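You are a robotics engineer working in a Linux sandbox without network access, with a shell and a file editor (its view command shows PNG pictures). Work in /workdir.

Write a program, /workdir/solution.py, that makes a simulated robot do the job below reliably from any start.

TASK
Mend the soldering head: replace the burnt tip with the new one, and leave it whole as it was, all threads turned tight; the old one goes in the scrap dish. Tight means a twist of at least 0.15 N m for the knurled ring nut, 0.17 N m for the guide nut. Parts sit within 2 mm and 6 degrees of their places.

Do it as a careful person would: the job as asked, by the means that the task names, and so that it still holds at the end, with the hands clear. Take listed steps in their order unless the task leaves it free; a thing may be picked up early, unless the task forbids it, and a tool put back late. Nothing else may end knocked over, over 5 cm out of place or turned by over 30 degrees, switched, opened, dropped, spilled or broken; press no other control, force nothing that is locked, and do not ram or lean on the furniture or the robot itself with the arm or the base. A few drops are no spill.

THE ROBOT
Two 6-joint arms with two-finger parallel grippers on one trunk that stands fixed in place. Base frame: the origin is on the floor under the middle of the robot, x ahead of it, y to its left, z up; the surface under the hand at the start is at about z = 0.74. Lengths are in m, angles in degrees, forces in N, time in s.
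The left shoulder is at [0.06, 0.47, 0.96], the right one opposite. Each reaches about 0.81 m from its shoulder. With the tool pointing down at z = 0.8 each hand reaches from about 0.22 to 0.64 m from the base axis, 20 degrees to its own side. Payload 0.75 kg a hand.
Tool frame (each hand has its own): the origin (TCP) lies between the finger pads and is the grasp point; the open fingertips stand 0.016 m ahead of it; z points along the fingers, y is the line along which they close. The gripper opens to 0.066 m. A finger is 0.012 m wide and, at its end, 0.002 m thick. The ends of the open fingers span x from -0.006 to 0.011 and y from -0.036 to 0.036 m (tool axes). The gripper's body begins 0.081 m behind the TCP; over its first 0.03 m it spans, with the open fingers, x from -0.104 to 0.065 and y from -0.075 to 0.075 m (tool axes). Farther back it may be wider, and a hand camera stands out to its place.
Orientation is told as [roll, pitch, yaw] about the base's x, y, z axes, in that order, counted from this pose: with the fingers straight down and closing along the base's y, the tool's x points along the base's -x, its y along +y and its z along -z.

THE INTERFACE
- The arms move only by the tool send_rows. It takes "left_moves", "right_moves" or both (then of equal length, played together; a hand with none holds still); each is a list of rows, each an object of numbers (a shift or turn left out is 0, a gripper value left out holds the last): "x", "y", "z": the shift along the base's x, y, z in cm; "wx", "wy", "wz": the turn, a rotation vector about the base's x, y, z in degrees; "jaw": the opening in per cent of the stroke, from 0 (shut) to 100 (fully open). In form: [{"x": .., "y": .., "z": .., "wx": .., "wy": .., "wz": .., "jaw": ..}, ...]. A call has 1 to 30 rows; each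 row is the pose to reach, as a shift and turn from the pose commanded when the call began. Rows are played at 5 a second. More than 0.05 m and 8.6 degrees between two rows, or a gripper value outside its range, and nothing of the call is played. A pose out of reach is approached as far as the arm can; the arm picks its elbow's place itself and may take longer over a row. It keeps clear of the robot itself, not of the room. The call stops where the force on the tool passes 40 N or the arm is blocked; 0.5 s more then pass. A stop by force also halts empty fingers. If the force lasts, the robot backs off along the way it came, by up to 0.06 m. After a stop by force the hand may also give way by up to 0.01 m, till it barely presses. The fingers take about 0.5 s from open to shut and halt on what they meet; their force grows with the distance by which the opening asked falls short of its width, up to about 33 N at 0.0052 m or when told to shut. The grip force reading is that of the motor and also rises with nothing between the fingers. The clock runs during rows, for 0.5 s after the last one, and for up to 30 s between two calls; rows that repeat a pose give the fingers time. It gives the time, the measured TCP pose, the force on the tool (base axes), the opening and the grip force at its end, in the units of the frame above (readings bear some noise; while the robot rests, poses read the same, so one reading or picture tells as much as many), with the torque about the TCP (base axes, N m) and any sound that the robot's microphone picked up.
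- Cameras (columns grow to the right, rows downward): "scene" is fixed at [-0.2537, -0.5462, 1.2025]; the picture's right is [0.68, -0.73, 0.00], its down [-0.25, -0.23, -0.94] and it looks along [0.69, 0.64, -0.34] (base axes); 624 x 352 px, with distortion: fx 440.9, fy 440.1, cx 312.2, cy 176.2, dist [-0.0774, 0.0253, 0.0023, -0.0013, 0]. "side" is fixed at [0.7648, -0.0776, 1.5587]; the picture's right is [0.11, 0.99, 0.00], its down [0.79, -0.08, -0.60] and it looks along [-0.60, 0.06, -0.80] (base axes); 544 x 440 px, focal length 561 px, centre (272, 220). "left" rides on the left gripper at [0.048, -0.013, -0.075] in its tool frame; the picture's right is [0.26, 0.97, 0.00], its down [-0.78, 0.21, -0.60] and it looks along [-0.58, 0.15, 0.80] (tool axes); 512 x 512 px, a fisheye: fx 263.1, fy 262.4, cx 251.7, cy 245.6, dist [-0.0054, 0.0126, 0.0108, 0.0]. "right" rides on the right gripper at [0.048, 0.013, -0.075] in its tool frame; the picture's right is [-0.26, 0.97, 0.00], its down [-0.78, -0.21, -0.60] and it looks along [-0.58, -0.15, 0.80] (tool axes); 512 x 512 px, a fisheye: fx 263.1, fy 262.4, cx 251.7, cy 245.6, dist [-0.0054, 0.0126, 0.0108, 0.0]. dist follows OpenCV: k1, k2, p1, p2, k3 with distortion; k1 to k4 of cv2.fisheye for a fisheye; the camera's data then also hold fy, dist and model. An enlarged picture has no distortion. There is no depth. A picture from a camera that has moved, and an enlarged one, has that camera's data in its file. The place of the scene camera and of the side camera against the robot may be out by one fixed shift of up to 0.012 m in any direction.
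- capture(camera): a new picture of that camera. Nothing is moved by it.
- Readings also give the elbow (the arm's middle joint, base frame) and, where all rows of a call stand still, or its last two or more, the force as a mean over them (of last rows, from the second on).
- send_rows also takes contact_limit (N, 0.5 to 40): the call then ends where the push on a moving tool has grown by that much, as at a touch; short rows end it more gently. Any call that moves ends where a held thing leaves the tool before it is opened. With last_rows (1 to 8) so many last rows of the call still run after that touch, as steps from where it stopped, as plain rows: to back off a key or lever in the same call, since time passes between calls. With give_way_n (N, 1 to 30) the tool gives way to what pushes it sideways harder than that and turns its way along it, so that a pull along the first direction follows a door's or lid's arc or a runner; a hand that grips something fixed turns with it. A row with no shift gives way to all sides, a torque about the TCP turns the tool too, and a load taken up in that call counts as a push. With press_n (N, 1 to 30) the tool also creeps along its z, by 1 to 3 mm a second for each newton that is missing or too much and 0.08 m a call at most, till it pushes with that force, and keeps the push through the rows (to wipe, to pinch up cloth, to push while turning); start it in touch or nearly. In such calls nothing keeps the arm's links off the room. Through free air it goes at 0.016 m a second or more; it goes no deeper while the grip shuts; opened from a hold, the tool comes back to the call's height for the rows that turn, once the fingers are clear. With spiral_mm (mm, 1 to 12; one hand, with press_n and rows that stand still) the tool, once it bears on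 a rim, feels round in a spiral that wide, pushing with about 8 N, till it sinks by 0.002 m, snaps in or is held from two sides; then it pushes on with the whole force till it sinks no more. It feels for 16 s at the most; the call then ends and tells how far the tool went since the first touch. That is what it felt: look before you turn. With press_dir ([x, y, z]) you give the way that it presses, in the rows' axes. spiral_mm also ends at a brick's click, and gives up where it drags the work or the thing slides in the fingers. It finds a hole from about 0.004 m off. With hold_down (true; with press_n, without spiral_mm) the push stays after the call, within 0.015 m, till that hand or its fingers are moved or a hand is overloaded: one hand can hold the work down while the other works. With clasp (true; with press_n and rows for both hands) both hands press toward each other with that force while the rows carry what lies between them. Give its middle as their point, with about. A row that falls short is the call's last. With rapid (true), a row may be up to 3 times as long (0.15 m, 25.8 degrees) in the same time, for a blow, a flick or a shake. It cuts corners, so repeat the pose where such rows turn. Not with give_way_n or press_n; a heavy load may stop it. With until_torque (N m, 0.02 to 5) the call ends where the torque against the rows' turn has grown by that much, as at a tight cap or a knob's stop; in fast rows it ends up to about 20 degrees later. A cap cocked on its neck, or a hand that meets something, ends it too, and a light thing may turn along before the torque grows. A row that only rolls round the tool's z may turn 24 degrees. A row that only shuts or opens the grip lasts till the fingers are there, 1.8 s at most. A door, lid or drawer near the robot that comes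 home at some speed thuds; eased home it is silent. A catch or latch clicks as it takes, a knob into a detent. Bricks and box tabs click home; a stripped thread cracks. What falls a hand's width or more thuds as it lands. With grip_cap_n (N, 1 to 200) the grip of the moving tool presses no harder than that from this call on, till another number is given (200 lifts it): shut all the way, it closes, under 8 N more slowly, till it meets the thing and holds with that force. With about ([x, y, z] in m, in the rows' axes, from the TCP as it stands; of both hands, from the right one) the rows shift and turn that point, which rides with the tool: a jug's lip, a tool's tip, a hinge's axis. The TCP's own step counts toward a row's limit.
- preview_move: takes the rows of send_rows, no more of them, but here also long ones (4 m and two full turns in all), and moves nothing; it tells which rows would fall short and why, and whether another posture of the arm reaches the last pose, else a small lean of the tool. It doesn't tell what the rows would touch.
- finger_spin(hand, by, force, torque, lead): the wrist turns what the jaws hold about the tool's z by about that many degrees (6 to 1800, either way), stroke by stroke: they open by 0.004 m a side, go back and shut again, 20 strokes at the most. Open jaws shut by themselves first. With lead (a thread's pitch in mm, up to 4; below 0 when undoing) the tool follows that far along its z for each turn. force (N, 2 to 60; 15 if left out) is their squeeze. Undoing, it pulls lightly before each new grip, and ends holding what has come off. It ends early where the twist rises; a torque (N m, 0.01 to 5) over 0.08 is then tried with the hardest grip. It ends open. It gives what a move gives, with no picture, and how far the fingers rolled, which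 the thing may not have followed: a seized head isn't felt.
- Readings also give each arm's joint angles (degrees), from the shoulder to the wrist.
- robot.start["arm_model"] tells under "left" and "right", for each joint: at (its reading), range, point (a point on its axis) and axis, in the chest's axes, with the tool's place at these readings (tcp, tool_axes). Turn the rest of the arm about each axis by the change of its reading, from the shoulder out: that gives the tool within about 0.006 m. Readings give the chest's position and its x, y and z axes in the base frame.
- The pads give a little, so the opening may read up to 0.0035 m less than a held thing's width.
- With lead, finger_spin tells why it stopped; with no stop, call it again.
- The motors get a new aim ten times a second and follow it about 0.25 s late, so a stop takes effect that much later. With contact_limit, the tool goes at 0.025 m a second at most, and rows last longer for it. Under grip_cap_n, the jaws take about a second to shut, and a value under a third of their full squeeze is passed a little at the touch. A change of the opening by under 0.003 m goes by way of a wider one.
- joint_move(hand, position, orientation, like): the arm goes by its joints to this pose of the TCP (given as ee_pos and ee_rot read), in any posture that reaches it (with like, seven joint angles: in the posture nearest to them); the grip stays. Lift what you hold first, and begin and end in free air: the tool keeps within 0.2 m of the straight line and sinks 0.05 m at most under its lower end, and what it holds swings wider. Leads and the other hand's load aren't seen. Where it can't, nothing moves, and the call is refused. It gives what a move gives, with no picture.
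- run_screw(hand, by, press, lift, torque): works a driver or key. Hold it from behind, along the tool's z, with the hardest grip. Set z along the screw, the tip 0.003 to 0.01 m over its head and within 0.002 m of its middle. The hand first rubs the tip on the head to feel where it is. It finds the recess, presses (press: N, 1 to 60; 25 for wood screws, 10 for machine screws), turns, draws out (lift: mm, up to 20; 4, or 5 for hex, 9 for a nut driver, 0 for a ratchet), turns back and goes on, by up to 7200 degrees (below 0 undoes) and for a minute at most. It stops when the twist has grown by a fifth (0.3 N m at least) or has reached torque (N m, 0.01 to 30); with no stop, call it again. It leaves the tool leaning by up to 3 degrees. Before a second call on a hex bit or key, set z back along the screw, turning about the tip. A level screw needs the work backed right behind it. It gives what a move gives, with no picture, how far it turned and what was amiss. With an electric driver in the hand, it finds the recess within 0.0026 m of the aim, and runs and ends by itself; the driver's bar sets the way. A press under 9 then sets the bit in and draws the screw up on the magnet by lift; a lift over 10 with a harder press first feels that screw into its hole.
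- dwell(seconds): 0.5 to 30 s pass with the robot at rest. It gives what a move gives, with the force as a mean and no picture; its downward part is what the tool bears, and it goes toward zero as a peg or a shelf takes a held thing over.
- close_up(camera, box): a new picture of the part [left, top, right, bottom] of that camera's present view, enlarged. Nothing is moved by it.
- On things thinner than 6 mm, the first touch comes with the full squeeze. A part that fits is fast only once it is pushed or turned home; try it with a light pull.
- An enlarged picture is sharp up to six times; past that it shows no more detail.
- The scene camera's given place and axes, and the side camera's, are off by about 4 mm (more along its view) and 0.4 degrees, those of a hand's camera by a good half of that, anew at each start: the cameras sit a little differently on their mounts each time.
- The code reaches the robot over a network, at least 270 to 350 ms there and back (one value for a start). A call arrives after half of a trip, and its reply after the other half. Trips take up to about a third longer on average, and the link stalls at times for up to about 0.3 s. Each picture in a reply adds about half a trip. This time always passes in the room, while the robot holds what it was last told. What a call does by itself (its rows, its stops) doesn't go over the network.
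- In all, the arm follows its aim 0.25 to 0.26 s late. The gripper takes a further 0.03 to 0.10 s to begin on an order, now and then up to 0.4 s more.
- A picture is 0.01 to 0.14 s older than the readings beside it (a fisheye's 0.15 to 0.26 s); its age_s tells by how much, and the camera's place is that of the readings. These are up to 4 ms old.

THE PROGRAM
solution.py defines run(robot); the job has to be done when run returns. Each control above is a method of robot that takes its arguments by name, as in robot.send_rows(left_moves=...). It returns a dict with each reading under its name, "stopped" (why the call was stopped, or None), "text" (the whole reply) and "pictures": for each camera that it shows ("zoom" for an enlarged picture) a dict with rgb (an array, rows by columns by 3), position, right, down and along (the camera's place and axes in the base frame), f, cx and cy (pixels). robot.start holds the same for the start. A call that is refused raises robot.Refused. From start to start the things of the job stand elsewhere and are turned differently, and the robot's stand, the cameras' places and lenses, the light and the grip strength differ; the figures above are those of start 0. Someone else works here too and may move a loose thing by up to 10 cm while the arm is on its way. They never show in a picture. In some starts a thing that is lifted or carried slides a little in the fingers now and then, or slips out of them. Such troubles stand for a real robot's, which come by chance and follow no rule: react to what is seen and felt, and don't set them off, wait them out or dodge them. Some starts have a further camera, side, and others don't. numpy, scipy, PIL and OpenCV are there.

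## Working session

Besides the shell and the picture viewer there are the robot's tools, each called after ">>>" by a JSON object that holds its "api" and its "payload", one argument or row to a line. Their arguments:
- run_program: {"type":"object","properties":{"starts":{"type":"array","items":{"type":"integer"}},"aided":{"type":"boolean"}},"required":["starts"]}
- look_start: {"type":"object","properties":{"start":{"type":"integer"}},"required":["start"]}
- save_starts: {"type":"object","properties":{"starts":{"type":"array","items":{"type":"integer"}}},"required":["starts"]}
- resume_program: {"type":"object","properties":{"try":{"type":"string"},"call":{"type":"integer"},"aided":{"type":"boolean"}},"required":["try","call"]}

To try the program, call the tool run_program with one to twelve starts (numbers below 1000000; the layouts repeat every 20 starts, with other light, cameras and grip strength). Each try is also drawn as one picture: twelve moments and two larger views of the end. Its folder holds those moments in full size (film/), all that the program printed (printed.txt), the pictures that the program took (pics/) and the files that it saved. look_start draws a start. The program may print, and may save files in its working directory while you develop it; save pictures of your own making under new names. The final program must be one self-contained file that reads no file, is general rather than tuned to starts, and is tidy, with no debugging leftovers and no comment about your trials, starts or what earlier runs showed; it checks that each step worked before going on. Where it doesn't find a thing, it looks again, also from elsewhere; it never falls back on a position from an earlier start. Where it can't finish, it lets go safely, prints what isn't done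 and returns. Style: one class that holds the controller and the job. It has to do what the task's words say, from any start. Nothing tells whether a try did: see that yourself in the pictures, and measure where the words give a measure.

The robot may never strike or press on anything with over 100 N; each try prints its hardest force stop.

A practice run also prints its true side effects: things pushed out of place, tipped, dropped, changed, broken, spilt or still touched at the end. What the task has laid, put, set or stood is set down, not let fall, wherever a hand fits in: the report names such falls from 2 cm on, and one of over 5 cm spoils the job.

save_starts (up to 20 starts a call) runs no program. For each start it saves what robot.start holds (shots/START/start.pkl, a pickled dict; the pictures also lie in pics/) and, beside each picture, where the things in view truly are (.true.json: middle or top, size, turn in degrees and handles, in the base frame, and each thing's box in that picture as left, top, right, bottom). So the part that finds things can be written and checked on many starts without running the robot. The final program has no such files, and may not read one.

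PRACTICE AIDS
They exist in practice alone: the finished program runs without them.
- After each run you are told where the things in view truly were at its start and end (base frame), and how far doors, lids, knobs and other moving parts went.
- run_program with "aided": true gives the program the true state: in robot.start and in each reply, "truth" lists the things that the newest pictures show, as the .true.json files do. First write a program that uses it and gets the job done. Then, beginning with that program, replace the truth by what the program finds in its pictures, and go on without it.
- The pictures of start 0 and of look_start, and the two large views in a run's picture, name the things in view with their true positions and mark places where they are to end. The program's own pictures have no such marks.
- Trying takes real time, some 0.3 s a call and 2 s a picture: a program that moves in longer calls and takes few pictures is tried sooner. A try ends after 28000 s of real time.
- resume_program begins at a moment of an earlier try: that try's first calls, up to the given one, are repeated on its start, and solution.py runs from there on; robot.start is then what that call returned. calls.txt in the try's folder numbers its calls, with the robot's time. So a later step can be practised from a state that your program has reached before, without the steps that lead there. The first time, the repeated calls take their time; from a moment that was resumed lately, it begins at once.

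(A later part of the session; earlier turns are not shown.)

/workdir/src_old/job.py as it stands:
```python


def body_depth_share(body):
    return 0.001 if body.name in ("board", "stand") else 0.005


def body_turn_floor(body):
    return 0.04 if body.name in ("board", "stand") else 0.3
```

```bash
cd /workdir; cat src/job.py
```

```text
    # ------------------------------------------------------------ finding things

    def find_kit(self, view, first):
        """Searches the table in front of the robot for the board with the stand on it."""
        back = inverse(self.where(view.arm.camera))
        kit = Record(solids=BOARD + STAND, middle=self.board.middle)
        places = [pose(at, heading * EZ) for at in lattice((300, 400, 500), range(-100, 301, 100))
                  for heading in range(-8, 9, 4)]
        fits = search(view, back, places, 100, 6, (6.0, 6, 6, 3, 3, 2), kit,
                      [(back @ self.where(view.arm), fingers(view.arm.gap, -70))])
        if not fits or fits[0].agreement < 0.48 or fits[0].points < 300:
            return False
        if first:
            found = inverse(back) @ fits[0].place
            level = pose(apply(found, kit.middle) * [1, 1, 0], heading_of(found) * EZ)
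            self.assume(self.board, None, level, (30, 30, 2, 0, 0, 6))
        return self.observe(view, self.stand, fits[0].place) and self.observe(view, self.board)

    def find_dish(self, view):
        """Finds the dish by its colour, then by its outline."""
        board = self.where(self.board)
        patch = red_patch(view, inverse(self.where(view.arm.camera)) @ board, np.array([0, -150, BOARD_TOP + 14]))
        if patch is None or not (88 < patch.sides[0] < 125 and 62 < patch.sides[1] < 95):
            return False
        on_board = clearance(patch.place[None, :3, 3] - 18 * EZ, BOARD[:1])[0] < 15
        level = raised(patch.place, (BOARD_TOP if on_board else TABLE_TOP) - patch.place[2, 3])
        self.assume(self.dish, self.board, level, (5, 5, 0.3, 0.3, 0.3, 4))
        self.observe(view, self.dish)
        return True

    def floor_under(self, spot):
        """Height of what a small thing would rest on at this spot of the board's frame."""
        column = lattice([spot[0]], [spot[1]], np.arange(TABLE_TOP, 762.1, 0.2))
        floors = (np.eye(4), BOARD), (self.stand.place, STAND[:1]), (self.dish.place, DISH[:1])
        inside = [clearance(apply(inverse(place), column), solids) < 0.05 for place, solids in floors]
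        return column[np.any(inside, axis=0), 2].max(initial=TABLE_TOP)

    def with_rider(self, part):
        """A part, and the ring nut if that rides on it."""
        return [each for each in self.parts if part in (each, each.parent)]

    def expect(self, part, parent, place, spread):
        """Takes a part to be at a place; a ring nut that rides on it has sunk onto the floor or its thread."""
        self.assume(part, parent, place, spread)
        for nut in self.parts:
            if nut.parent is part:
                on_thread = inverse(part.home) @ raised(nut.home, nut.thread)
                self.assume(nut, part, on_thread if parent is self.stand else np.eye(4), (0.3, 0.3, 0.5, 0.5, 0.5, 0))

    def find_seated(self, whole, part):
        """Looks for a part at the places where it can be caught upright."""
        seats = [(self.stand, raised(part.home, lift)) for lift in (part.thread, *part.ledges)]
        if part is self.new_tip:
            seats.append((self.board, NEW_TIP_SEAT))
        if part is self.old_tip:
            seats.append((self.sleeve.parent, self.sleeve.place))
        for parent, place in seats:
            self.expect(part, parent, place, (0.7, 0.7, 1.5, 3, 3, 6 if part.headings else 0))
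            if self.inspect(whole, part, CERTAIN):
                return True
        return False

    def find_fallen(self, whole, part, around):
        """Searches a square of the floor, around a spot of the board's frame, for a part at rest."""
        view = self.enlarged(whole, apply(self.where(self.board), around), 230)
        back, bodies = inverse(self.where(view.arm.camera)) @ self.where(self.board), self.with_rider(part)
        others = self.in_the_way(view, *bodies)
        overlook(view, others)
        places, tiles = [], (-45, -15, 15, 45)
        for spot in around + lattice(tiles, tiles):
            floor = self.floor_under(spot)
            places += [resting(spot, floor, heading, rest) for rest in (UPRIGHT, *part.falls)
                       for heading in (range(0, 360, 9) if rest[0] % 180 or part.headings else (0,))]
        body = Record(solids=[solid for each in bodies for solid in each.solids], middle=part.middle)
        for fit in search(view, back, places, 30, 2, (2, 2, 1.5, 1.5, 1.5, 4), body, others)[:3]:
            place = inverse(back) @ fit.place
            axis = apply(raised(place, 2), np.linspace(4, part.height - 4, 5)[:, None] * EZ)
            if fit.agreement > 0.4 and self.room_for(part, axis, (self.board, self.stand, self.dish, *self.parts)) > 3:
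                self.expect(part, self.board, place, (1.5, 1.5, 2, 3, 3, 2))
                if self.inspect(whole, part, CERTAIN):
                    return True
        return False

    def find_part(self, whole, part):
        """Searches a view for a part, from under the hand outward."""
        under = apply(inverse(self.where(self.board)), self.where(whole.arm)[:3, 3]) * [1, 1, 0] + BOARD_TOP * EZ
        squares = sorted(lattice((-120, 0, 120), (-120, 0, 120)), key=np.linalg.norm)
        return self.find_seated(whole, part) or any(self.find_fallen(whole, part, under + shift) for shift in squares)

    def look_around(self, point, found):
        """Takes a hand to a point, and to places about it, till `found(arm)` is true."""
        for shift in ((0, 0, 0), (-30, -140, 0), (-30, 140, 0), (-110, 0, 0), (70, -70, 0), (70, 70, 0), (0, -260, 0)):
            choices = []
            for arm in [arm for arm in self.arms if arm.load] or self.arms:
                outward = bearing(point + shift - arm.chain.points[0])
                goal = self.leant(arm, self.overhead(arm, pose(point + shift, pointing(outward))))
                if lean_of(goal) < 30 and self.joints_for(arm, goal) is not None:
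                    choices.append((self.strain(arm, goal) + 0.5 * arm.parked, arm, goal))
            if choices:
                _, arm, goal = min(choices, key=lambda choice: choice[0])
                self.travel(arm, goal)
                if not arm.load:
                    self.set_gap(arm, STROKE)
                if found(arm):
                    return True
        return False

    def find_again(self, thing):
        """Looks for the dish or a part, beginning over the place where it was last known to be."""
        find = self.find_dish if thing is self.dish else lambda view: self.find_part(view, thing)
        parent, place = thing.parent, thing.place
        if not self.look_around(apply(self.where(thing), thing.middle), lambda arm: find(self.look(arm))):
            self.assume(thing, parent, place, (3, 3, 3, 3, 3, 3))
            raise Trouble(f"the {thing.name} was not found", thing)

    def survey(self):
        """Calibrates the hand cameras by the fingers, and finds the kit and the dish."""
        views, over_table = [], np.array([380.0, 20, 1010])
        for arm in self.arms:
            view = self.noted(arm, self.robot.start["pictures"][arm.name])
            self.observe(self.enlarged(view, apply(self.where(arm), (5, 0, 5)), 98), arm)
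            if self.find_kit(view, not views):
                views.insert(0, view)
        if not views and not self.look_around(over_table, lambda arm: self.find_kit(self.picture(arm), True)):
            raise Trouble("the soldering head was not found")
        if not any(self.find_dish(view) for view in views):
            self.dish.place = pose((0, -210, TABLE_TOP))
            self.find_again(self.dish)

    # ------------------------------------------------------------ choosing arms, grips and places

    def strain(self, arm, goal, lift=0.0, spare=0.0):
        """How awkward a tool pose is for an arm; infinite if it, or a lift from it, leaves no reach to spare."""
        if lean_of(goal) > 66 or abs(goal[2, 1]) > 0.56:
            return math.inf
        reach = self.wrist_from_shoulder(arm, goal)
        stretch = max(np.linalg.norm(reach), np.linalg.norm(reach + lift * EZ))
        if stretch > LONGEST_REACH - spare:
            return math.inf
        roll = wrap(heading_of(goal) + 180 - bearing(reach))
        return (roll / 120) ** 2 + lean_of(goal) / 6 + 10 * abs(goal[2, 1]) + max(stretch - 540, 0) / 100

    def crowding(self, goal, part):
        """How short of room the open hand is, handling a part at this tool pose: 0 is roomy, 1 just fits."""
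        things = [(self.where(thing), thing.solids) for thing in (self.board, self.stand, self.dish, *self.parts)
                  if thing not in self.with_rider(part)] + [(self.where(self.board), SURROUNDINGS)]
        worst = 0.0
        for points, beside, below, leeway in ((GRIPPER_BODY, 12, 6, 5), (finger_points(part.opening), 3, 0, 2.4)):
            points = apply(raised(goal, beside - below), points)
            least = min(clearance(apply(inverse(place), points), solids).min() for place, solids in things)
            worst = max(worst, (beside - least) / leeway)
        return worst

    def off_floor(self, goal, part):
        """A tool pose, raised if need be so that the fingertips, shut on a part, stay just off the floor."""
        tips = apply(inverse(self.where(self.board)) @ goal, finger_points(part.width + 2))
        return raised(goal, max(self.floor_under(tips[tips[:, 2].argmin()]) + 0.5 - tips[:, 2].min(), 0))

    def easiest(self, arm, part, grip, places, lift):
        """Least cost, and the place among several that has it, of handling a part with this arm and grip."""
        spare, fits = (0, 1.4) if arm.load else (4, 1.0)
        strains, best = [self.strain(arm, place @ grip, lift, spare) for place in places], (math.inf, None)
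        for index in np.argsort(strains):
            if strains[index] >= best[0]:
                break
            goal = self.off_floor(places[index] @ grip, part)
            crowding = self.crowding(goal, part) if goal[2, 3] < (places[index] @ grip)[2, 3] + 9 else math.inf
            cost = strains[index] + 12 * crowding
            if crowding < fits and cost < best[0] and self.joints_for(arm, goal) is not None:
                best = cost, places[index]
        return best

    def grip_on(self, part, heading, lean=0.0, lower=0.0):
        """Tool pose in a part's frame; a nut is held on the axis of the wrist's roll."""
        return pose(part.hold - lower * EZ, pointing(heading, lean)) @ pose((0 if part.thread else -3, 0, -8))

    def takes(self, part, place):
        """The ways to take a part that rests at a base pose."""
        if tilt_of(place) < 25:
            grips = [self.grip_on(part, heading, lean) for heading in part.headings or (0,) for lean in LEANS]
        else:
            grips = [self.grip_on(part, heading, lean, lower) for heading in part.headings or (0,)
                     for lean in range(-180, 180, 6) for lower in ((0, 14) if part.height > 50 else (0,))]
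        starts = [place] if part.headings else spun(place)
        ways = [(arm, grip, *self.easiest(arm, part, grip, starts, part.ledges[0] + 8))
                for arm in self.arms for grip in grips]
        return [Record(arm=arm, grip=grip, cost=cost, start=start) for arm, grip, cost, start in ways if cost < math.inf]

    def best_take(self, part, takes, site):
        """The best of the ways to take a part with which it can also be put at a site, else None."""
        spots, best = [self.where(site.frame) @ place for place in site.places], (math.inf, None)
        for take in sorted(takes, key=lambda take: take.cost):
            if take.cost < best[0]:
                cost = take.cost + self.easiest(take.arm, part, take.grip, spots, site.entry + 8)[0]
                best = (cost, take) if cost < best[0] else best
        return best[1]

    def plan_turning(self, nut, way):
        """Arm, and its tool pose in the stand's frame, from which a nut's strokes begin (way 1 undoes)."""
        stand, choices = self.where(self.stand), []
        for arm in self.arms:
            for stance in nut.stances:
                goal = self.leant(arm, stand @ nut.home @ self.grip_on(nut, stance))
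                choices.append((self.strain(arm, goal), arm, goal))
        for _, arm, goal in sorted(choices, key=lambda choice: choice[0]):
            joints = self.joints_for(arm, goal)
            if joints is not None and abs(joints[5]) + nut.stroke / 2 < 168 and lean_of(goal) < 10:
                return arm, inverse(stand) @ goal @ pose(turn=way * nut.stroke / 2 * EZ)
        raise Trouble(f"no arm can turn the {nut.name}")

    def room_for(self, part, points, things):
        """Distance from points of the board's frame to the nearest of some things, a part itself aside."""
        points = apply(self.where(self.board), points)
        return min(clearance(apply(inverse(self.where(thing)), points), thing.solids).min()
                   for thing in things if thing not in self.with_rider(part))

    def room_aside(self, part, place):
        """How far the axis of a part, at a place of the board's frame, is from the loose things."""
        axis = apply(place, np.linspace(5, part.height, 4)[:, None] * EZ)
        return self.room_for(part, axis, (self.stand, self.dish, *self.parts))

    def shelves(self, part, rest=UPRIGHT, heading=0):
        """Sites on the board, a part's own first, that are free for it to be set down at."""
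        sites = []
        for spot in dict.fromkeys((part.shelf, *SPARE_SHELVES)):
            place = resting(spot, self.floor_under(spot), heading, rest)
            if rest is UPRIGHT:
                places = [place] if part.headings else spun(place)
            else:
                places = spun(place @ pose(-part.middle), (0, 180))
            if self.room_aside(part, places[0]) > 18:
                sites.append(Record(frame=self.board, places=places, ledges=(), across=2.0, play=5,
                                    entry=9 * (len(self.with_rider(part)) - 1)))
        return sites

    def stopovers(self, part, wanted):
        """Where a part can wait for a new grip, upright or lying, so that it can be brought on from there."""
        upright = self.shelves(part)
        lying = [site for heading in (180, 140, 220, 100, 260, 60, 300) for rest in part.falls[:1]
                 for site in self.shelves(part, rest, heading)]
        for site in upright + lying:
            takes = self.takes(part, self.where(self.board) @ site.places[0])
            if any(self.best_take(part, takes, onward) for onward in wanted):
                yield site

    # ------------------------------------------------------------ getting there

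    def overhead(self, arm, goal):
        """Tool pose over `goal` at which the hand and its load pass over the kit."""
        points = np.r_[finger_points(arm.gap), GRIPPER_BODY]
        if arm.load:
            points = np.r_[points, apply(arm.load.place, lattice((-12, 12), (-12, 12), (-9, arm.load.height)))]
< truncated lines 254-342 >
...arm, goal(), part.place[:3, 3])
            self.settle(arm, goal(), site.across, part.place[:3, 3])
            if np.linalg.norm(far[:2]) < 5 and np.linalg.norm(far[3:]) < 3:
                return

    def slide_on(self, arm, goal, site):
        """Lowers the load past its ledges, feeling round where it catches; tells whether it got down."""
        foot = arm.load.place[:3, 3]
        height = lambda: -self.miss(arm, goal(0), foot)[2]
        for ledge in site.ledges:
            if height() > ledge - 2.5:
                self.glide(arm, goal(max(ledge - 7, -1.5)), 25, free=False)
            if height() > ledge - 2.5:
                self.send(arm, [arm.aim] * 3, press_n=4, spiral_mm=3, press_dir=[0, 0, -1])
                self.regain_aim(arm)
                self.loosen(self.stand, (0.5, 0.5, 0, 0, 0, 0.3))
            if height() > ledge - 2.5:
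                return False
        for depth in (1.5, 2.5):
            if height() > 0.8:
                self.glide(arm, goal(-depth), 35, free=False)
        return height() < site.play

    def put(self, arm, site, spot):
        """Sets the load down at a spot of a site."""
        part = arm.load
        goal = lambda lift: raised(self.where(site.frame) @ spot, lift) @ inverse(part.place)
        self.travel(arm, goal(site.entry + 10))
        self.look_at(arm, site)
        self.glide(arm, goal(site.entry + 10), 130)
        self.line_up(arm, lambda: goal(site.entry + 4), site)
        if not self.slide_on(arm, goal, site):
            self.glide(arm, goal(site.entry + 8), 40)
            raise Trouble(f"the {part.name} does not go on")
        self.let_go(arm, self.stand if site.frame is self.stand else self.board)
        self.glide(arm, raised(self.where(arm), 35), 60)

    def see_resting(self, arm, part):
        """Makes sure that a part which was set down on a floor has come to rest there."""
        foot, floor = part.place[:3, 3], self.floor_under(apply(part.place, part.middle))
        if tilt_of(part.place) < 15 or not part.falls:
            place = resting(foot, floor, heading_of(part.place), UPRIGHT)
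            self.expect(part, self.board, place, (1.5, 1.5, 0.5, 0.5, 0.5, 1.5 if part.headings else 0))
        else:
            place = resting(foot, floor, bearing(part.place[:3, 2]), part.falls[0])
            self.expect(part, self.board, place, (4, 4, 1, 1.5, 1.5, 8))
        whole = self.look(arm)
        for each in self.with_rider(part)[::-1]:
            if not self.inspect(whole, each):
                raise Trouble(f"the {each.name} is not seen where it was set down", each)

    def carry(self, part, wanted):
        """Brings a part to the first site that it can reach, if need be by stopovers; tells the arm."""
        for _ in range(4):
            sites = itertools.chain(wanted, self.stopovers(part, wanted))
            if part.parent not in self.arms:
                takes = self.takes(part, self.where(part))
                take = takes and next(filter(None, (self.best_take(part, takes, site) for site in sites)), None)
                if not take:
                    raise Trouble(f"no arm can take the {part.name}")
                self.spin(part, take.start)
                self.take(part, take.arm, take.grip)
            arm = part.parent
            for index, site in enumerate(itertools.chain(wanted, self.stopovers(part, wanted))):
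                spots = [self.where(site.frame) @ place for place in site.places]
                spot = self.easiest(arm, part, inverse(part.place), spots, site.entry + 4)[1]
                if spot is not None:
                    break
            else:
                raise Trouble(f"the {part.name} cannot be put down as it is held")
            self.put(arm, site, inverse(self.where(site.frame)) @ spot)
            if site.frame is not self.stand:
                self.see_resting(arm, part)
            if index < len(wanted):
                return arm
        raise Trouble(f"no grip on the {part.name} serves")

    def stands_aside(self, part):
        return part.parent is self.board and tilt_of(part.place) < 10 and self.room_aside(part, part.place) > 12

    def shelve(self, part):
        """Stands a part on the board, out of the way."""
        if not self.stands_aside(part):
            self.carry(part, self.shelves(part))

    def bare_tip(self):
        """Takes the sleeve off; should the tip come along inside, it is bared where the two were set down."""
        self.shelve(self.sleeve)
        tip, arm = self.old_tip, next(arm for arm in self.arms if not arm.parked)
        parent, place = tip.parent, tip.place
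        self.assume(tip, self.board, self.sleeve.place, (0.4, 0.4, 1, 1, 1, 0))
        if self.inspect(self.look(arm), tip, CERTAIN):
            raise Trouble("the burnt tip came along in the sleeve")
        self.assume(tip, parent, place, (0.2, 0.2, 0.1, 0, 0, 0) if parent is self.stand else (2, 2, 0.3, 0.5, 0.5, 0))

    def in_dish(self, part):
        middle = apply(inverse(self.where(self.dish)) @ self.where(part), part.middle)
        return part.parent is self.board and (np.abs(middle) < (47, 32, 25)).all()

    def scrap(self, part):
        """Lays a tip in the dish, leaning far over with its foot on the floor."""
        self.shelve(self.sleeve)
        sites = []
        for tilt, askew in ((60, 45), (45, 60), (45, 90), (30, 90)):
            lying = pose((-22, 0, 2 + 6.1 * math.sin(math.radians(tilt))), tilt * EY)
            places = [pose(turn=turn * EZ) @ lying @ pose(turn=side * EZ) for side in (0, 180) for end in (0, 180)
                      for turn in range(end - askew, end + askew + 1, 15)]
            sites.append(Record(frame=self.dish, places=places, ledges=(), across=3.0, entry=16, play=9))
        if not self.in_dish(part):
            self.carry(part, sites)
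        if not self.in_dish(part):
            raise Trouble(f"the {part.name} is not in the dish")

    def seated(self, part):
        return part.parent is self.stand and self.risen(part) < part.thread + 2.5

    def fit(self, part):
        """Puts a part on the head; a nut is left at the start of its thread."""
        place = raised(part.home, part.thread)
        if not self.seated(part):
            site = Record(frame=self.stand, places=[place] if part.headings else spun(place), ledges=part.ledges,
                          across=1.0 if part is self.sleeve else 0.45, entry=part.ledges[0], play=2.5)
            arm = self.carry(part, [site])
            self.expect(part, self.stand, place, (0.3, 0.3, 2.0, 0.7, 0.7, 0.5 if part.headings else 0))
            self.loosen(self.stand, (0.5, 0.5, 0, 0, 0, 0.3))
            if not (self.inspect(self.look(arm), part) and self.seated(part)):
                raise Trouble(f"the {part.name} does not sit on the head", part)
        self.expect(part, self.stand, place, (0.2, 0.2, 0.3, 0.3, 0.3, 0))
        if self.ring_nut.parent is part:
            self.attach(self.ring_nut, self.stand)

    # ------------------------------------------------------------ threads

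    def risen(self, part):
        """Height of a part on the head over its seat."""
        return part.place[2, 3] - part.home[2, 3]

    def spin_nut(self, arm, nut, way, strokes):
        """Strokes that each grip, roll, let go and roll back; the nut is expected to follow its thread."""
        start, end = arm.aim, arm.aim + way * nut.stroke * arm.undoing
        together = 30 // (4 + 2 * math.ceil(nut.stroke / 23.5))
        for done in range(0, strokes, together):
            count = min(together, strokes - done)
            stop = self.send(arm, [start, end, end, end, start, start] * count, ([0] * 3 + [nut.opening] * 3) * count)
            if stop:
                raise Trouble(f"turning the {nut.name} was {stop}")

    def follow_nut(self, arm, nut, stance, turn):
        """After a turn (degrees, undoing): sees how high the nut is, and centres the hand on it again."""
        height = np.clip(self.risen(nut) + turn / 360 * nut.pitch, 0, nut.thread)
        nut.place = raised(nut.place, height - self.risen(nut))
        self.loosen(nut, (0.05, 0.05, 0.1 + abs(turn) / 720, 0, 0, 0))
        self.loosen(self.stand, (1, 1, 0, 0, 0, 0.7))
        self.inspect(self.look(arm), nut)
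        self.settle(arm, self.where(self.stand) @ stance, 0.7, height=1.8)

    def unscrew(self, nut):
        """Turns a nut till it rests loose on the start of its thread."""
        arm, stance = self.plan_turning(nut, 1)
        self.reach_round(arm, nut, lambda: self.where(self.stand) @ stance)
        start = arm.aim
        self.send(arm, [start + angle * arm.undoing for angle in (0, 2, 6, 12, 20, 30, 40, 40, 40, 0, 0)],
                  [0] * 8 + [nut.opening] * 3)
        turned, strokes = 40, math.ceil(400 / nut.stroke)
        needed = 360 * (nut.thread - self.risen(nut)) / nut.pitch + 150
        while turned < needed or self.risen(nut) < nut.thread - 1:
            if turned > needed + 1800:
                raise Trouble(f"the {nut.name} does not come off")
            count = min(strokes, math.ceil((needed - turned) / nut.stroke)) if turned < needed else strokes
            self.spin_nut(arm, nut, 1, count)
            self.follow_nut(arm, nut, stance, count * nut.stroke)
            turned += count * nut.stroke
        self.assume(nut, self.stand, raised(nut.home, nut.thread), (0.2, 0.2, 0.3, 0, 0, 0))
        if nut is self.ring_nut:
            self.attach(nut, self.sleeve)

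    def twist(self, arm):
        """Torque that resists tightening."""
        return -arm.torque @ self.where(arm)[:3, 2]

    def feel_stroke(self, arm, nut):
        """One tightening stroke that stops at a rise of the twist; tells whether there was one."""
        start = arm.aim
        self.set_gap(arm, 0)
        angles = np.linspace(0, nut.stroke, nut.stroke // 12 + 1)[1:]
        stop = self.send(arm, [start - angle * arm.undoing for angle in angles], until_torque=SNUG)
        felt, back = stop is not None or self.twist(arm) > SNUG + 0.04, arm.aim + (start - arm.aim) * ROLL
        self.send(arm, [arm.aim, back, back], [nut.opening] * 3)
        self.regain_aim(arm)
        return felt

    def draw_tight(self, arm, nut):
        """Small steps till the twist stays at TIGHT; tells whether it got there."""
        start, twists = arm.aim, [0.0]
        self.set_gap(arm, 0)
        tight = False
        while not tight and len(twists) < 16:
            self.send(arm, [arm.aim - 4 * arm.undoing] * 2)
            twists.append(self.twist(arm))
            tight = np.mean(sorted(twists)[-2:]) > TIGHT
        self.send(arm, [arm.aim, start, start], [nut.opening] * 3)
        return tight

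    def screw_tight(self, nut):
        """Runs a nut down its thread and draws it tight."""
        if not self.seated(nut):
            self.fit(nut)
        arm, stance = self.plan_turning(nut, -1)
        self.reach_round(arm, nut, lambda: self.where(self.stand) @ stance)
        free_run = 360 * (min(self.risen(nut), nut.thread) / nut.pitch - 0.8)
        turned, strokes = 0, math.ceil(400 / nut.stroke)
        while turned < 4300:
            count = min(strokes, int((free_run - turned) / nut.stroke))
            felt = False
            if turned and count > 0:
                self.spin_nut(arm, nut, -1, count)
            else:
                count = 0
                while not felt and count < (strokes if turned else 1):
                    felt, count = self.feel_stroke(arm, nut), count + 1
            turned += count * nut.stroke
            if turned > nut.stroke or felt:
                self.follow_nut(arm, nut, stance, -count * nut.stroke)
            if felt and self.risen(nut) < 1.5 and self.draw_tight(arm, nut):
                self.assume(nut, self.stand, nut.home, (0.2, 0.2, 0.1, 0, 0, 0))
                self.loosen(self.stand, (1, 1, 0, 0, 0, 1))
                return
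        raise Trouble(f"the {nut.name} does not get tight")

    # ------------------------------------------------------------ the job

    def steps(self):
        return [
            ("find the kit", self.survey),
            ("unscrew the guide nut", lambda: self.unscrew(self.guide_nut)),
            ("take off the guide nut", lambda: self.shelve(self.guide_nut)),
            ("take off the wire guide", lambda: self.shelve(self.guide)),
            ("unscrew the ring nut", lambda: self.unscrew(self.ring_nut)),
            ("take off the sleeve and the ring nut", self.bare_tip),
            ("scrap the burnt tip", lambda: self.scrap(self.old_tip)),
            ("fit the new tip", lambda: self.fit(self.new_tip)),
            ("fit the sleeve and the ring nut", lambda: self.fit(self.sleeve)),
            ("tighten the ring nut", lambda: self.screw_tight(self.ring_nut)),
            ("fit the wire guide", lambda: self.fit(self.guide)),
            ("fit the guide nut", lambda: self.fit(self.guide_nut)),
            ("tighten the guide nut", lambda: self.screw_tight(self.guide_nut)),
        ]

    def attempt(self, name, step):
        """Tries a step several times, first finding again whatever went missing."""
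        missing, searches = None, 0
        for _ in range(6):
            try:
                if missing:
                    searches += 1
                    self.find_again(missing)
                missing, searches = None, 0
                step()
                return True
            except (Trouble, self.robot.Refused, np.linalg.LinAlgError) as trouble:
                print(f"{name}: {trouble}")
                missing = getattr(trouble, "missing", None) or missing
                if searches > 1:
                    break
        return False

    def withdraw(self):
        """Sets down whatever is still held, and takes both hands away from the work."""
        for arm in self.arms:
            if arm.load and not self.attempt(f"set down the {arm.load.name}", lambda part=arm.load: self.shelve(part)):
                self.attempt("lower the hand", lambda: self.lower_load(arm))
        for arm in self.arms:
            self.attempt("take the hand away", lambda: self.park(arm))

    def lower_load(self, arm):
        """Lets go of a load as soon as it touches whatever is under it."""
        if arm.load:
            self.regain_aim(arm)
            rows = [{"z": -1.0 * step} for step in range(1, 26)]
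            self.sense(self.robot.send_rows(**{f"{arm.name}_moves": rows}, contact_limit=8))
            arm.aim, arm.aim_known = arm.joints, False
            self.let_go(arm, self.board)

    def run(self):
        undone = []
        for name, step in self.steps():
            tip_astray = undone == ["scrap the burnt tip"] and self.old_tip.parent is self.board
            if (undone and not tip_astray) or not self.attempt(name, step):
                undone.append(name)
        self.withdraw()
        print("Not done: " + "; ".join(undone) if undone else "The head is whole again with its new tip.")
```

```bash
cd /workdir; sed -n 250,345p src/job.py; cat src/consts.py src/kit.py
```

```text
        """Tool pose over `goal` at which the hand and its load pass over the kit."""
        points = np.r_[finger_points(arm.gap), GRIPPER_BODY]
        if arm.load:
            points = np.r_[points, apply(arm.load.place, lattice((-12, 12), (-12, 12), (-9, arm.load.height)))]
        return raised(goal, max(OVERHEAD - apply(goal, points)[:, 2].min(), 0))

    def rise(self, arm):
        self.regain_aim(arm)
        above = self.overhead(arm, self.where(arm))
        if above[2, 3] > self.where(arm)[2, 3] + 6:
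            self.glide(arm, above, 130)

    def park(self, arm):
        if not arm.parked:
            self.rise(arm)
            self.swing_to(arm, PARKED)
            arm.parked = True

    def travel(self, arm, goal):
        """Takes the hand, above everything, to the place over `goal`; the other arm makes way."""
        for other in self.arms:
            if other is not arm:
                self.park(other)
        arm.parked = False
        self.rise(arm)
        self.sweep(arm, self.overhead(arm, goal))

    def reach_round(self, arm, part, goal):
        """Brings the open fingers round a part; `goal()` tells the tool pose as it is known by now."""
        hover = part.height - part.hold[2] + 17
        self.travel(arm, goal())
        self.look(arm)
        self.glide(arm, raised(goal(), hover), 130, max(part.opening, 25))
        if not self.inspect(self.look(arm), part):
            raise Trouble(f"the {part.name} is not where it was", part)
        self.settle(arm, self.leant(arm, raised(goal(), hover - 3)), 1.5, height=5)
        self.glide(arm, goal(), 40, part.opening)
        self.settle(arm, goal(), 0.6)

    # ------------------------------------------------------------ carrying

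    def lose(self, arm):
        part, arm.load = arm.load, None
        self.attach(part, self.board)
        raise Trouble(f"the {part.name} left the fingers", part)

    def take(self, part, arm, grip):
        """Grips a part and draws it off its seat."""
        self.reach_round(arm, part, lambda: self.off_floor(self.where(part) @ grip, part))
        self.set_gap(arm, 0, part.squeeze)
        if abs(arm.gap - part.width) > 2:
            self.set_gap(arm, part.opening)
            raise Trouble(f"the fingers did not close on the {part.name}", part)
        seat = part.parent
        self.attach(part, arm)
        self.loosen(part, (0.4, 0.4, 0.4, 1, 1.5, 1), self.where(arm) @ pose(8 * EZ))
        arm.load, start = part, self.where(arm)
        if self.ring_nut.parent is part:
            self.assume(self.ring_nut, part, inverse(part.home) @ self.ring_nut.home, (0.2, 0.2, 0.2, 1.5, 1.5, 0))
        self.glide(arm, raised(start, 12), 30)
        if arm.force[2] < -7:
            self.glide(arm, start, 30, free=False)
            self.let_go(arm, seat)
            raise Trouble(f"the {part.name} is stuck")
        self.glide(arm, raised(start, max(part.ledges[0] + 8, 22)), 60)

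    def let_go(self, arm, support):
        part, arm.load = arm.load, None
        self.attach(part, support)
        self.set_gap(arm, part.opening)

    def look_at(self, arm, site):
        """Looks at the kit, and makes sure of the dish if that is the site."""
        view = self.look(arm)
        if site.frame is self.dish:
            self.loosen(self.dish, (2, 2, 0.5, 1, 1, 2))
            outlined = self.observe(view, self.dish)
            mouth = apply(inverse(self.where(arm.camera)) @ self.where(self.dish), DISH_MOUTH)
            red = looks_red(view, project(view, mouth[in_sight(view, mouth, self.in_the_way(view, self.dish))]))
            if (~red).sum() > 5 + 0.15 * len(red) * outlined:
                raise Trouble("the scrap dish is not where it was", self.dish)
        return view

    def line_up(self, arm, goal, site):
        """Holds the load at `goal()`, by pictures of both the load and the site."""
        part = arm.load
        for _ in range(3):
            self.loosen(part, (0.3, 0.05, 1.0, 0.2, 1.5, 0.2), self.where(arm) @ pose(8 * EZ))
            whole = self.look_at(arm, site)
            if not self.inspect(whole, part):
                self.loosen(part, (3, 0.3, 5, 1, 8, 1), self.where(arm) @ pose(8 * EZ))
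                self.inspect(whole, part)
            far = self.miss(arm, goal(), part.place[:3, 3])
            self.settle(arm, goal(), site.across, part.place[:3, 3])
            if np.linalg.norm(far[:2]) < 5 and np.linalg.norm(far[3:]) < 3:
                return


# ---------------------------------------------------------------- how the arms behave

STROKE = 66.0
HARDEST_GRIP = 200
LONGEST_REACH = 594.0    # from the shoulder to the wrist
PARKED = np.array([10.0, 0, 90, 0, 90, 10])
ROLL = np.eye(6)[5]
# Commanded minus reached joint angle after a move downward (first row) and upward (second row).
LAGS = np.array([[-0.15, -1.9, -0.85, -0.18, -0.2, -0.18], [0.12, -0.25, -0.1, 0.18, 0.2, 0.18]])
LAG_PLAY = np.array([0.15, 0.7, 0.4, 0.12, 0.15, 0.12])
LEARNING = np.array([0.3, 0.5, 0.25, 0.15, 0.15, 0.15])
STILL = np.array([0.025, 0.08, 0.06, 0.06, 0.06, 0.15])
# How far the true joint angles lie from their readings, and how that changes over a long move.
SLIP = (1, 1, 1, 2.5, 2.5, 3)
SLIP_DRIFT = np.array([0.03, 0.05, 0.05, 0.15, 0.15, 0.15])
ROOT_DRIFT = np.array([0.4, 0.4, 0.5, 0, 0, 0])
# Leans of the hand against a part's axis with which the part is fitted.
LEANS = (0, 3, 6, 10, 15, 20, 25, 30, 35, -3, -6, -15, -25, -35)
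CERTAIN = 0.55    # share of an outline that must agree with a picture for a part to count as found
# Twist readings (N m) that tell of a nut that meets its seat, and of one that is well past tight.
SNUG, TIGHT = 0.1, 0.29


# ---------------------------------------------------------------- the kit and the hand
# The board and the stand have their origin on the floor, under the soldering head's axis.

STUD = np.array([0.0, -70.0, 0.0])
HOLDER = np.array([72.0, 165.0, 0.0])
NEW_TIP_BLOCK = np.array([50.0, -180.0, 0.0])
TABLE_TOP, BOARD_TOP = 740.0, 748.0
NEW_TIP_SEAT = pose(NEW_TIP_BLOCK + BOARD_TOP * EZ)
UPRIGHT = (0, 0)
SPARE_SHELVES = ((60, 215), (-28, 125), (-70, -125), (0, -135), (-60, -215), (0, -245), (75, 115))
OVERHEAD = 925.0    # what moves above this height passes over the whole kit


def block_with_hole(at, radius):
    return [box((at[0] - 20, at[0] + 20), (at[1] - 20, at[1] + 20), (BOARD_TOP, 762)),
            lathe([], [(radius, 762)], at)]


BOARD = [
    box((-109.8, 109.8), (-279.7, 240), (TABLE_TOP, BOARD_TOP), 1.1),
    box((-90.4, 34.4), (110.1, 220.2), (BOARD_TOP, 750.8)),      # pad
    *block_with_hole(HOLDER, 8.3),
    *block_with_hole(NEW_TIP_BLOCK, 6.7),
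]
STAND = [
    box((-54, 54), (-83.9, 83.9), (BOARD_TOP, 761.6), 1.0),      # base
    box((-18.95, 18.95), (-24.7, 24.7), (757, 804), 1.25),       # body of the head
    box((19.35, 26.8), (-29.7, 29.7), (761, 775.5)),             # rails
    box((-26.8, -19.35), (-29.7, 29.7), (761, 775.5)),
    box((-7.75, 7.75), (-79.75, -25), (777.7, 793.6)),           # arm and post of the guide
    box((-7.75, 7.75), (-79.75, -46.35), (793, 847.8)),
    lathe([(9, 804), (9, 818), (5.85, 818), (5.85, 830), (5, 830), (5, 832), (2, 832), (2, 856.6), (1.3, 857.4)],
          [(9, 804), (9, 818), (5, 832)]),                       # collar, thread and heater rod
    lathe([(3, 848), (3, 869), (2, 870)], [(3, 848), (2, 870)], STUD),
    lathe([(2, 848), (2, 854.5), (1, 856)], [(2, 848), (1, 856)], (0, -52, 0)),    # dowel pin
]

# Each loose part has its origin in the middle of its foot.
TIP = [lathe([(6.1, 0.2), (6.1, 1.6), (4.5, 2), (4.5, 44.2), (3.45, 50.6), (0.9, 60)], [(6.1, 0.2)])]
SLEEVE = [lathe([(7.6, 0.2), (7.6, 1.6), (6.2, 2), (6.2, 35.6), (4.8, 36)],
                [(7.6, 0.2), (6.2, 2), (6.2, 35.6), (4.8, 36)])]
RING_NUT = [lathe([(13.1, 0.8), (13.1, 11), (13, 11), (13, 16), (12.5, 16.5)], [(13.1, 0.8), (12.5, 16.5), (6.55, 16.5)])]
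GUIDE_NUT = [lathe([(6.9, 0), (6.9, 5.4), (12.5, 5.4), (12.5, 13.5), (11.8, 14)], [(12.5, 5.4), (12.5, 13.5), (3.33, 14.05)])]
WIRE = [(0, 28.8, 34), (0, 28.8, 52.8), (0, 32.8, 56.6), (0, 46.4, 58.4), (0, 66.7, 48.1)]
GUIDE = [box((-9, 9), (-12, 32), (0, 10)), box((-9, 9), (25.7, 32), (9, 34)),
         lathe([], [(2.3, 10)], (0, 18.1, 0)), lathe([], [(3.3, 10)]), *(rod(a, b, 1.6) for a, b in zip(WIRE, WIRE[1:]))]
DISH = [box((-46, 46), (-30, 30), (0, 4), creases=False),
        *(box((-48, 48), (y - 1.8, y + 1.8), (1, 19), 1.0) for y in (-32.5, 32.5)),
        *(box((x - 1.8, x + 1.8), (-32, 32), (1, 19), 1.0) for x in (-48.3, 48.3))]
DISH_MOUTH = lattice(np.linspace(-42, 42, 11), np.linspace(-26, 26, 7), (18,))
# The table, and the space behind the board in which the leaflet stands.
SURROUNDINGS = [box((-900, 900), (-900, 900), (600, TABLE_TOP)),
                box((125, 500), (-400, 400), (TABLE_TOP, 1005), top=((284, 500), (-400, 400)))]
# Points on the gripper's body, its camera and the wrist, in the tool frame.
GRIPPER_BODY = np.r_[lattice(np.linspace(-104, 65, 12), np.linspace(-75, 75, 11), (-81, -111)),
                     lattice((35, 62), (-25, 0, 25), (-70,)), lattice((-50, 50), (-50, 50), (-160, -230))]
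WRIST = np.array([0.0, 0.0, -200.0])


def resting(spot, floor, heading, rest):
    """Pose of a part on a level floor; `rest` is the tilt of its axis and the height of its origin."""
    return pose((spot[0], spot[1], floor + rest[1]), heading * EZ) @ pose(turn=rest[0] * EY)


def fingers(gap, back=-25.0):
    """The two finger wedges in the tool frame, from their tips to `back`."""
    share = (16 - back) / 41
    x = (-1.9 - 14.6 * share, 8.0 + 7.9 * share)
    y = np.array([-0.1 + 4.1 * share, 1.7 + 18.7 * share]) + gap / 2
    return [box(x, side * y, (back, 16), top=((-1.9, 8.0), side * (gap / 2 + np.array([-0.1, 1.7]))), creases=False)
            for side in (1, -1)]


def finger_points(gap):
    edges = np.concatenate([finger.edges for finger in fingers(gap, -80)])
    return np.linspace(edges[:, 0], edges[:, 1], 13).reshape(-1, 3)


def pointing(heading, lean=0.0):
    """Tool axes with the fingers down, closing across `heading` and leaning out along it."""
    return (pose(turn=heading * EZ) @ pose(turn=-lean * EY))[:3, :3] @ np.diag([-1.0, 1.0, -1.0])
```

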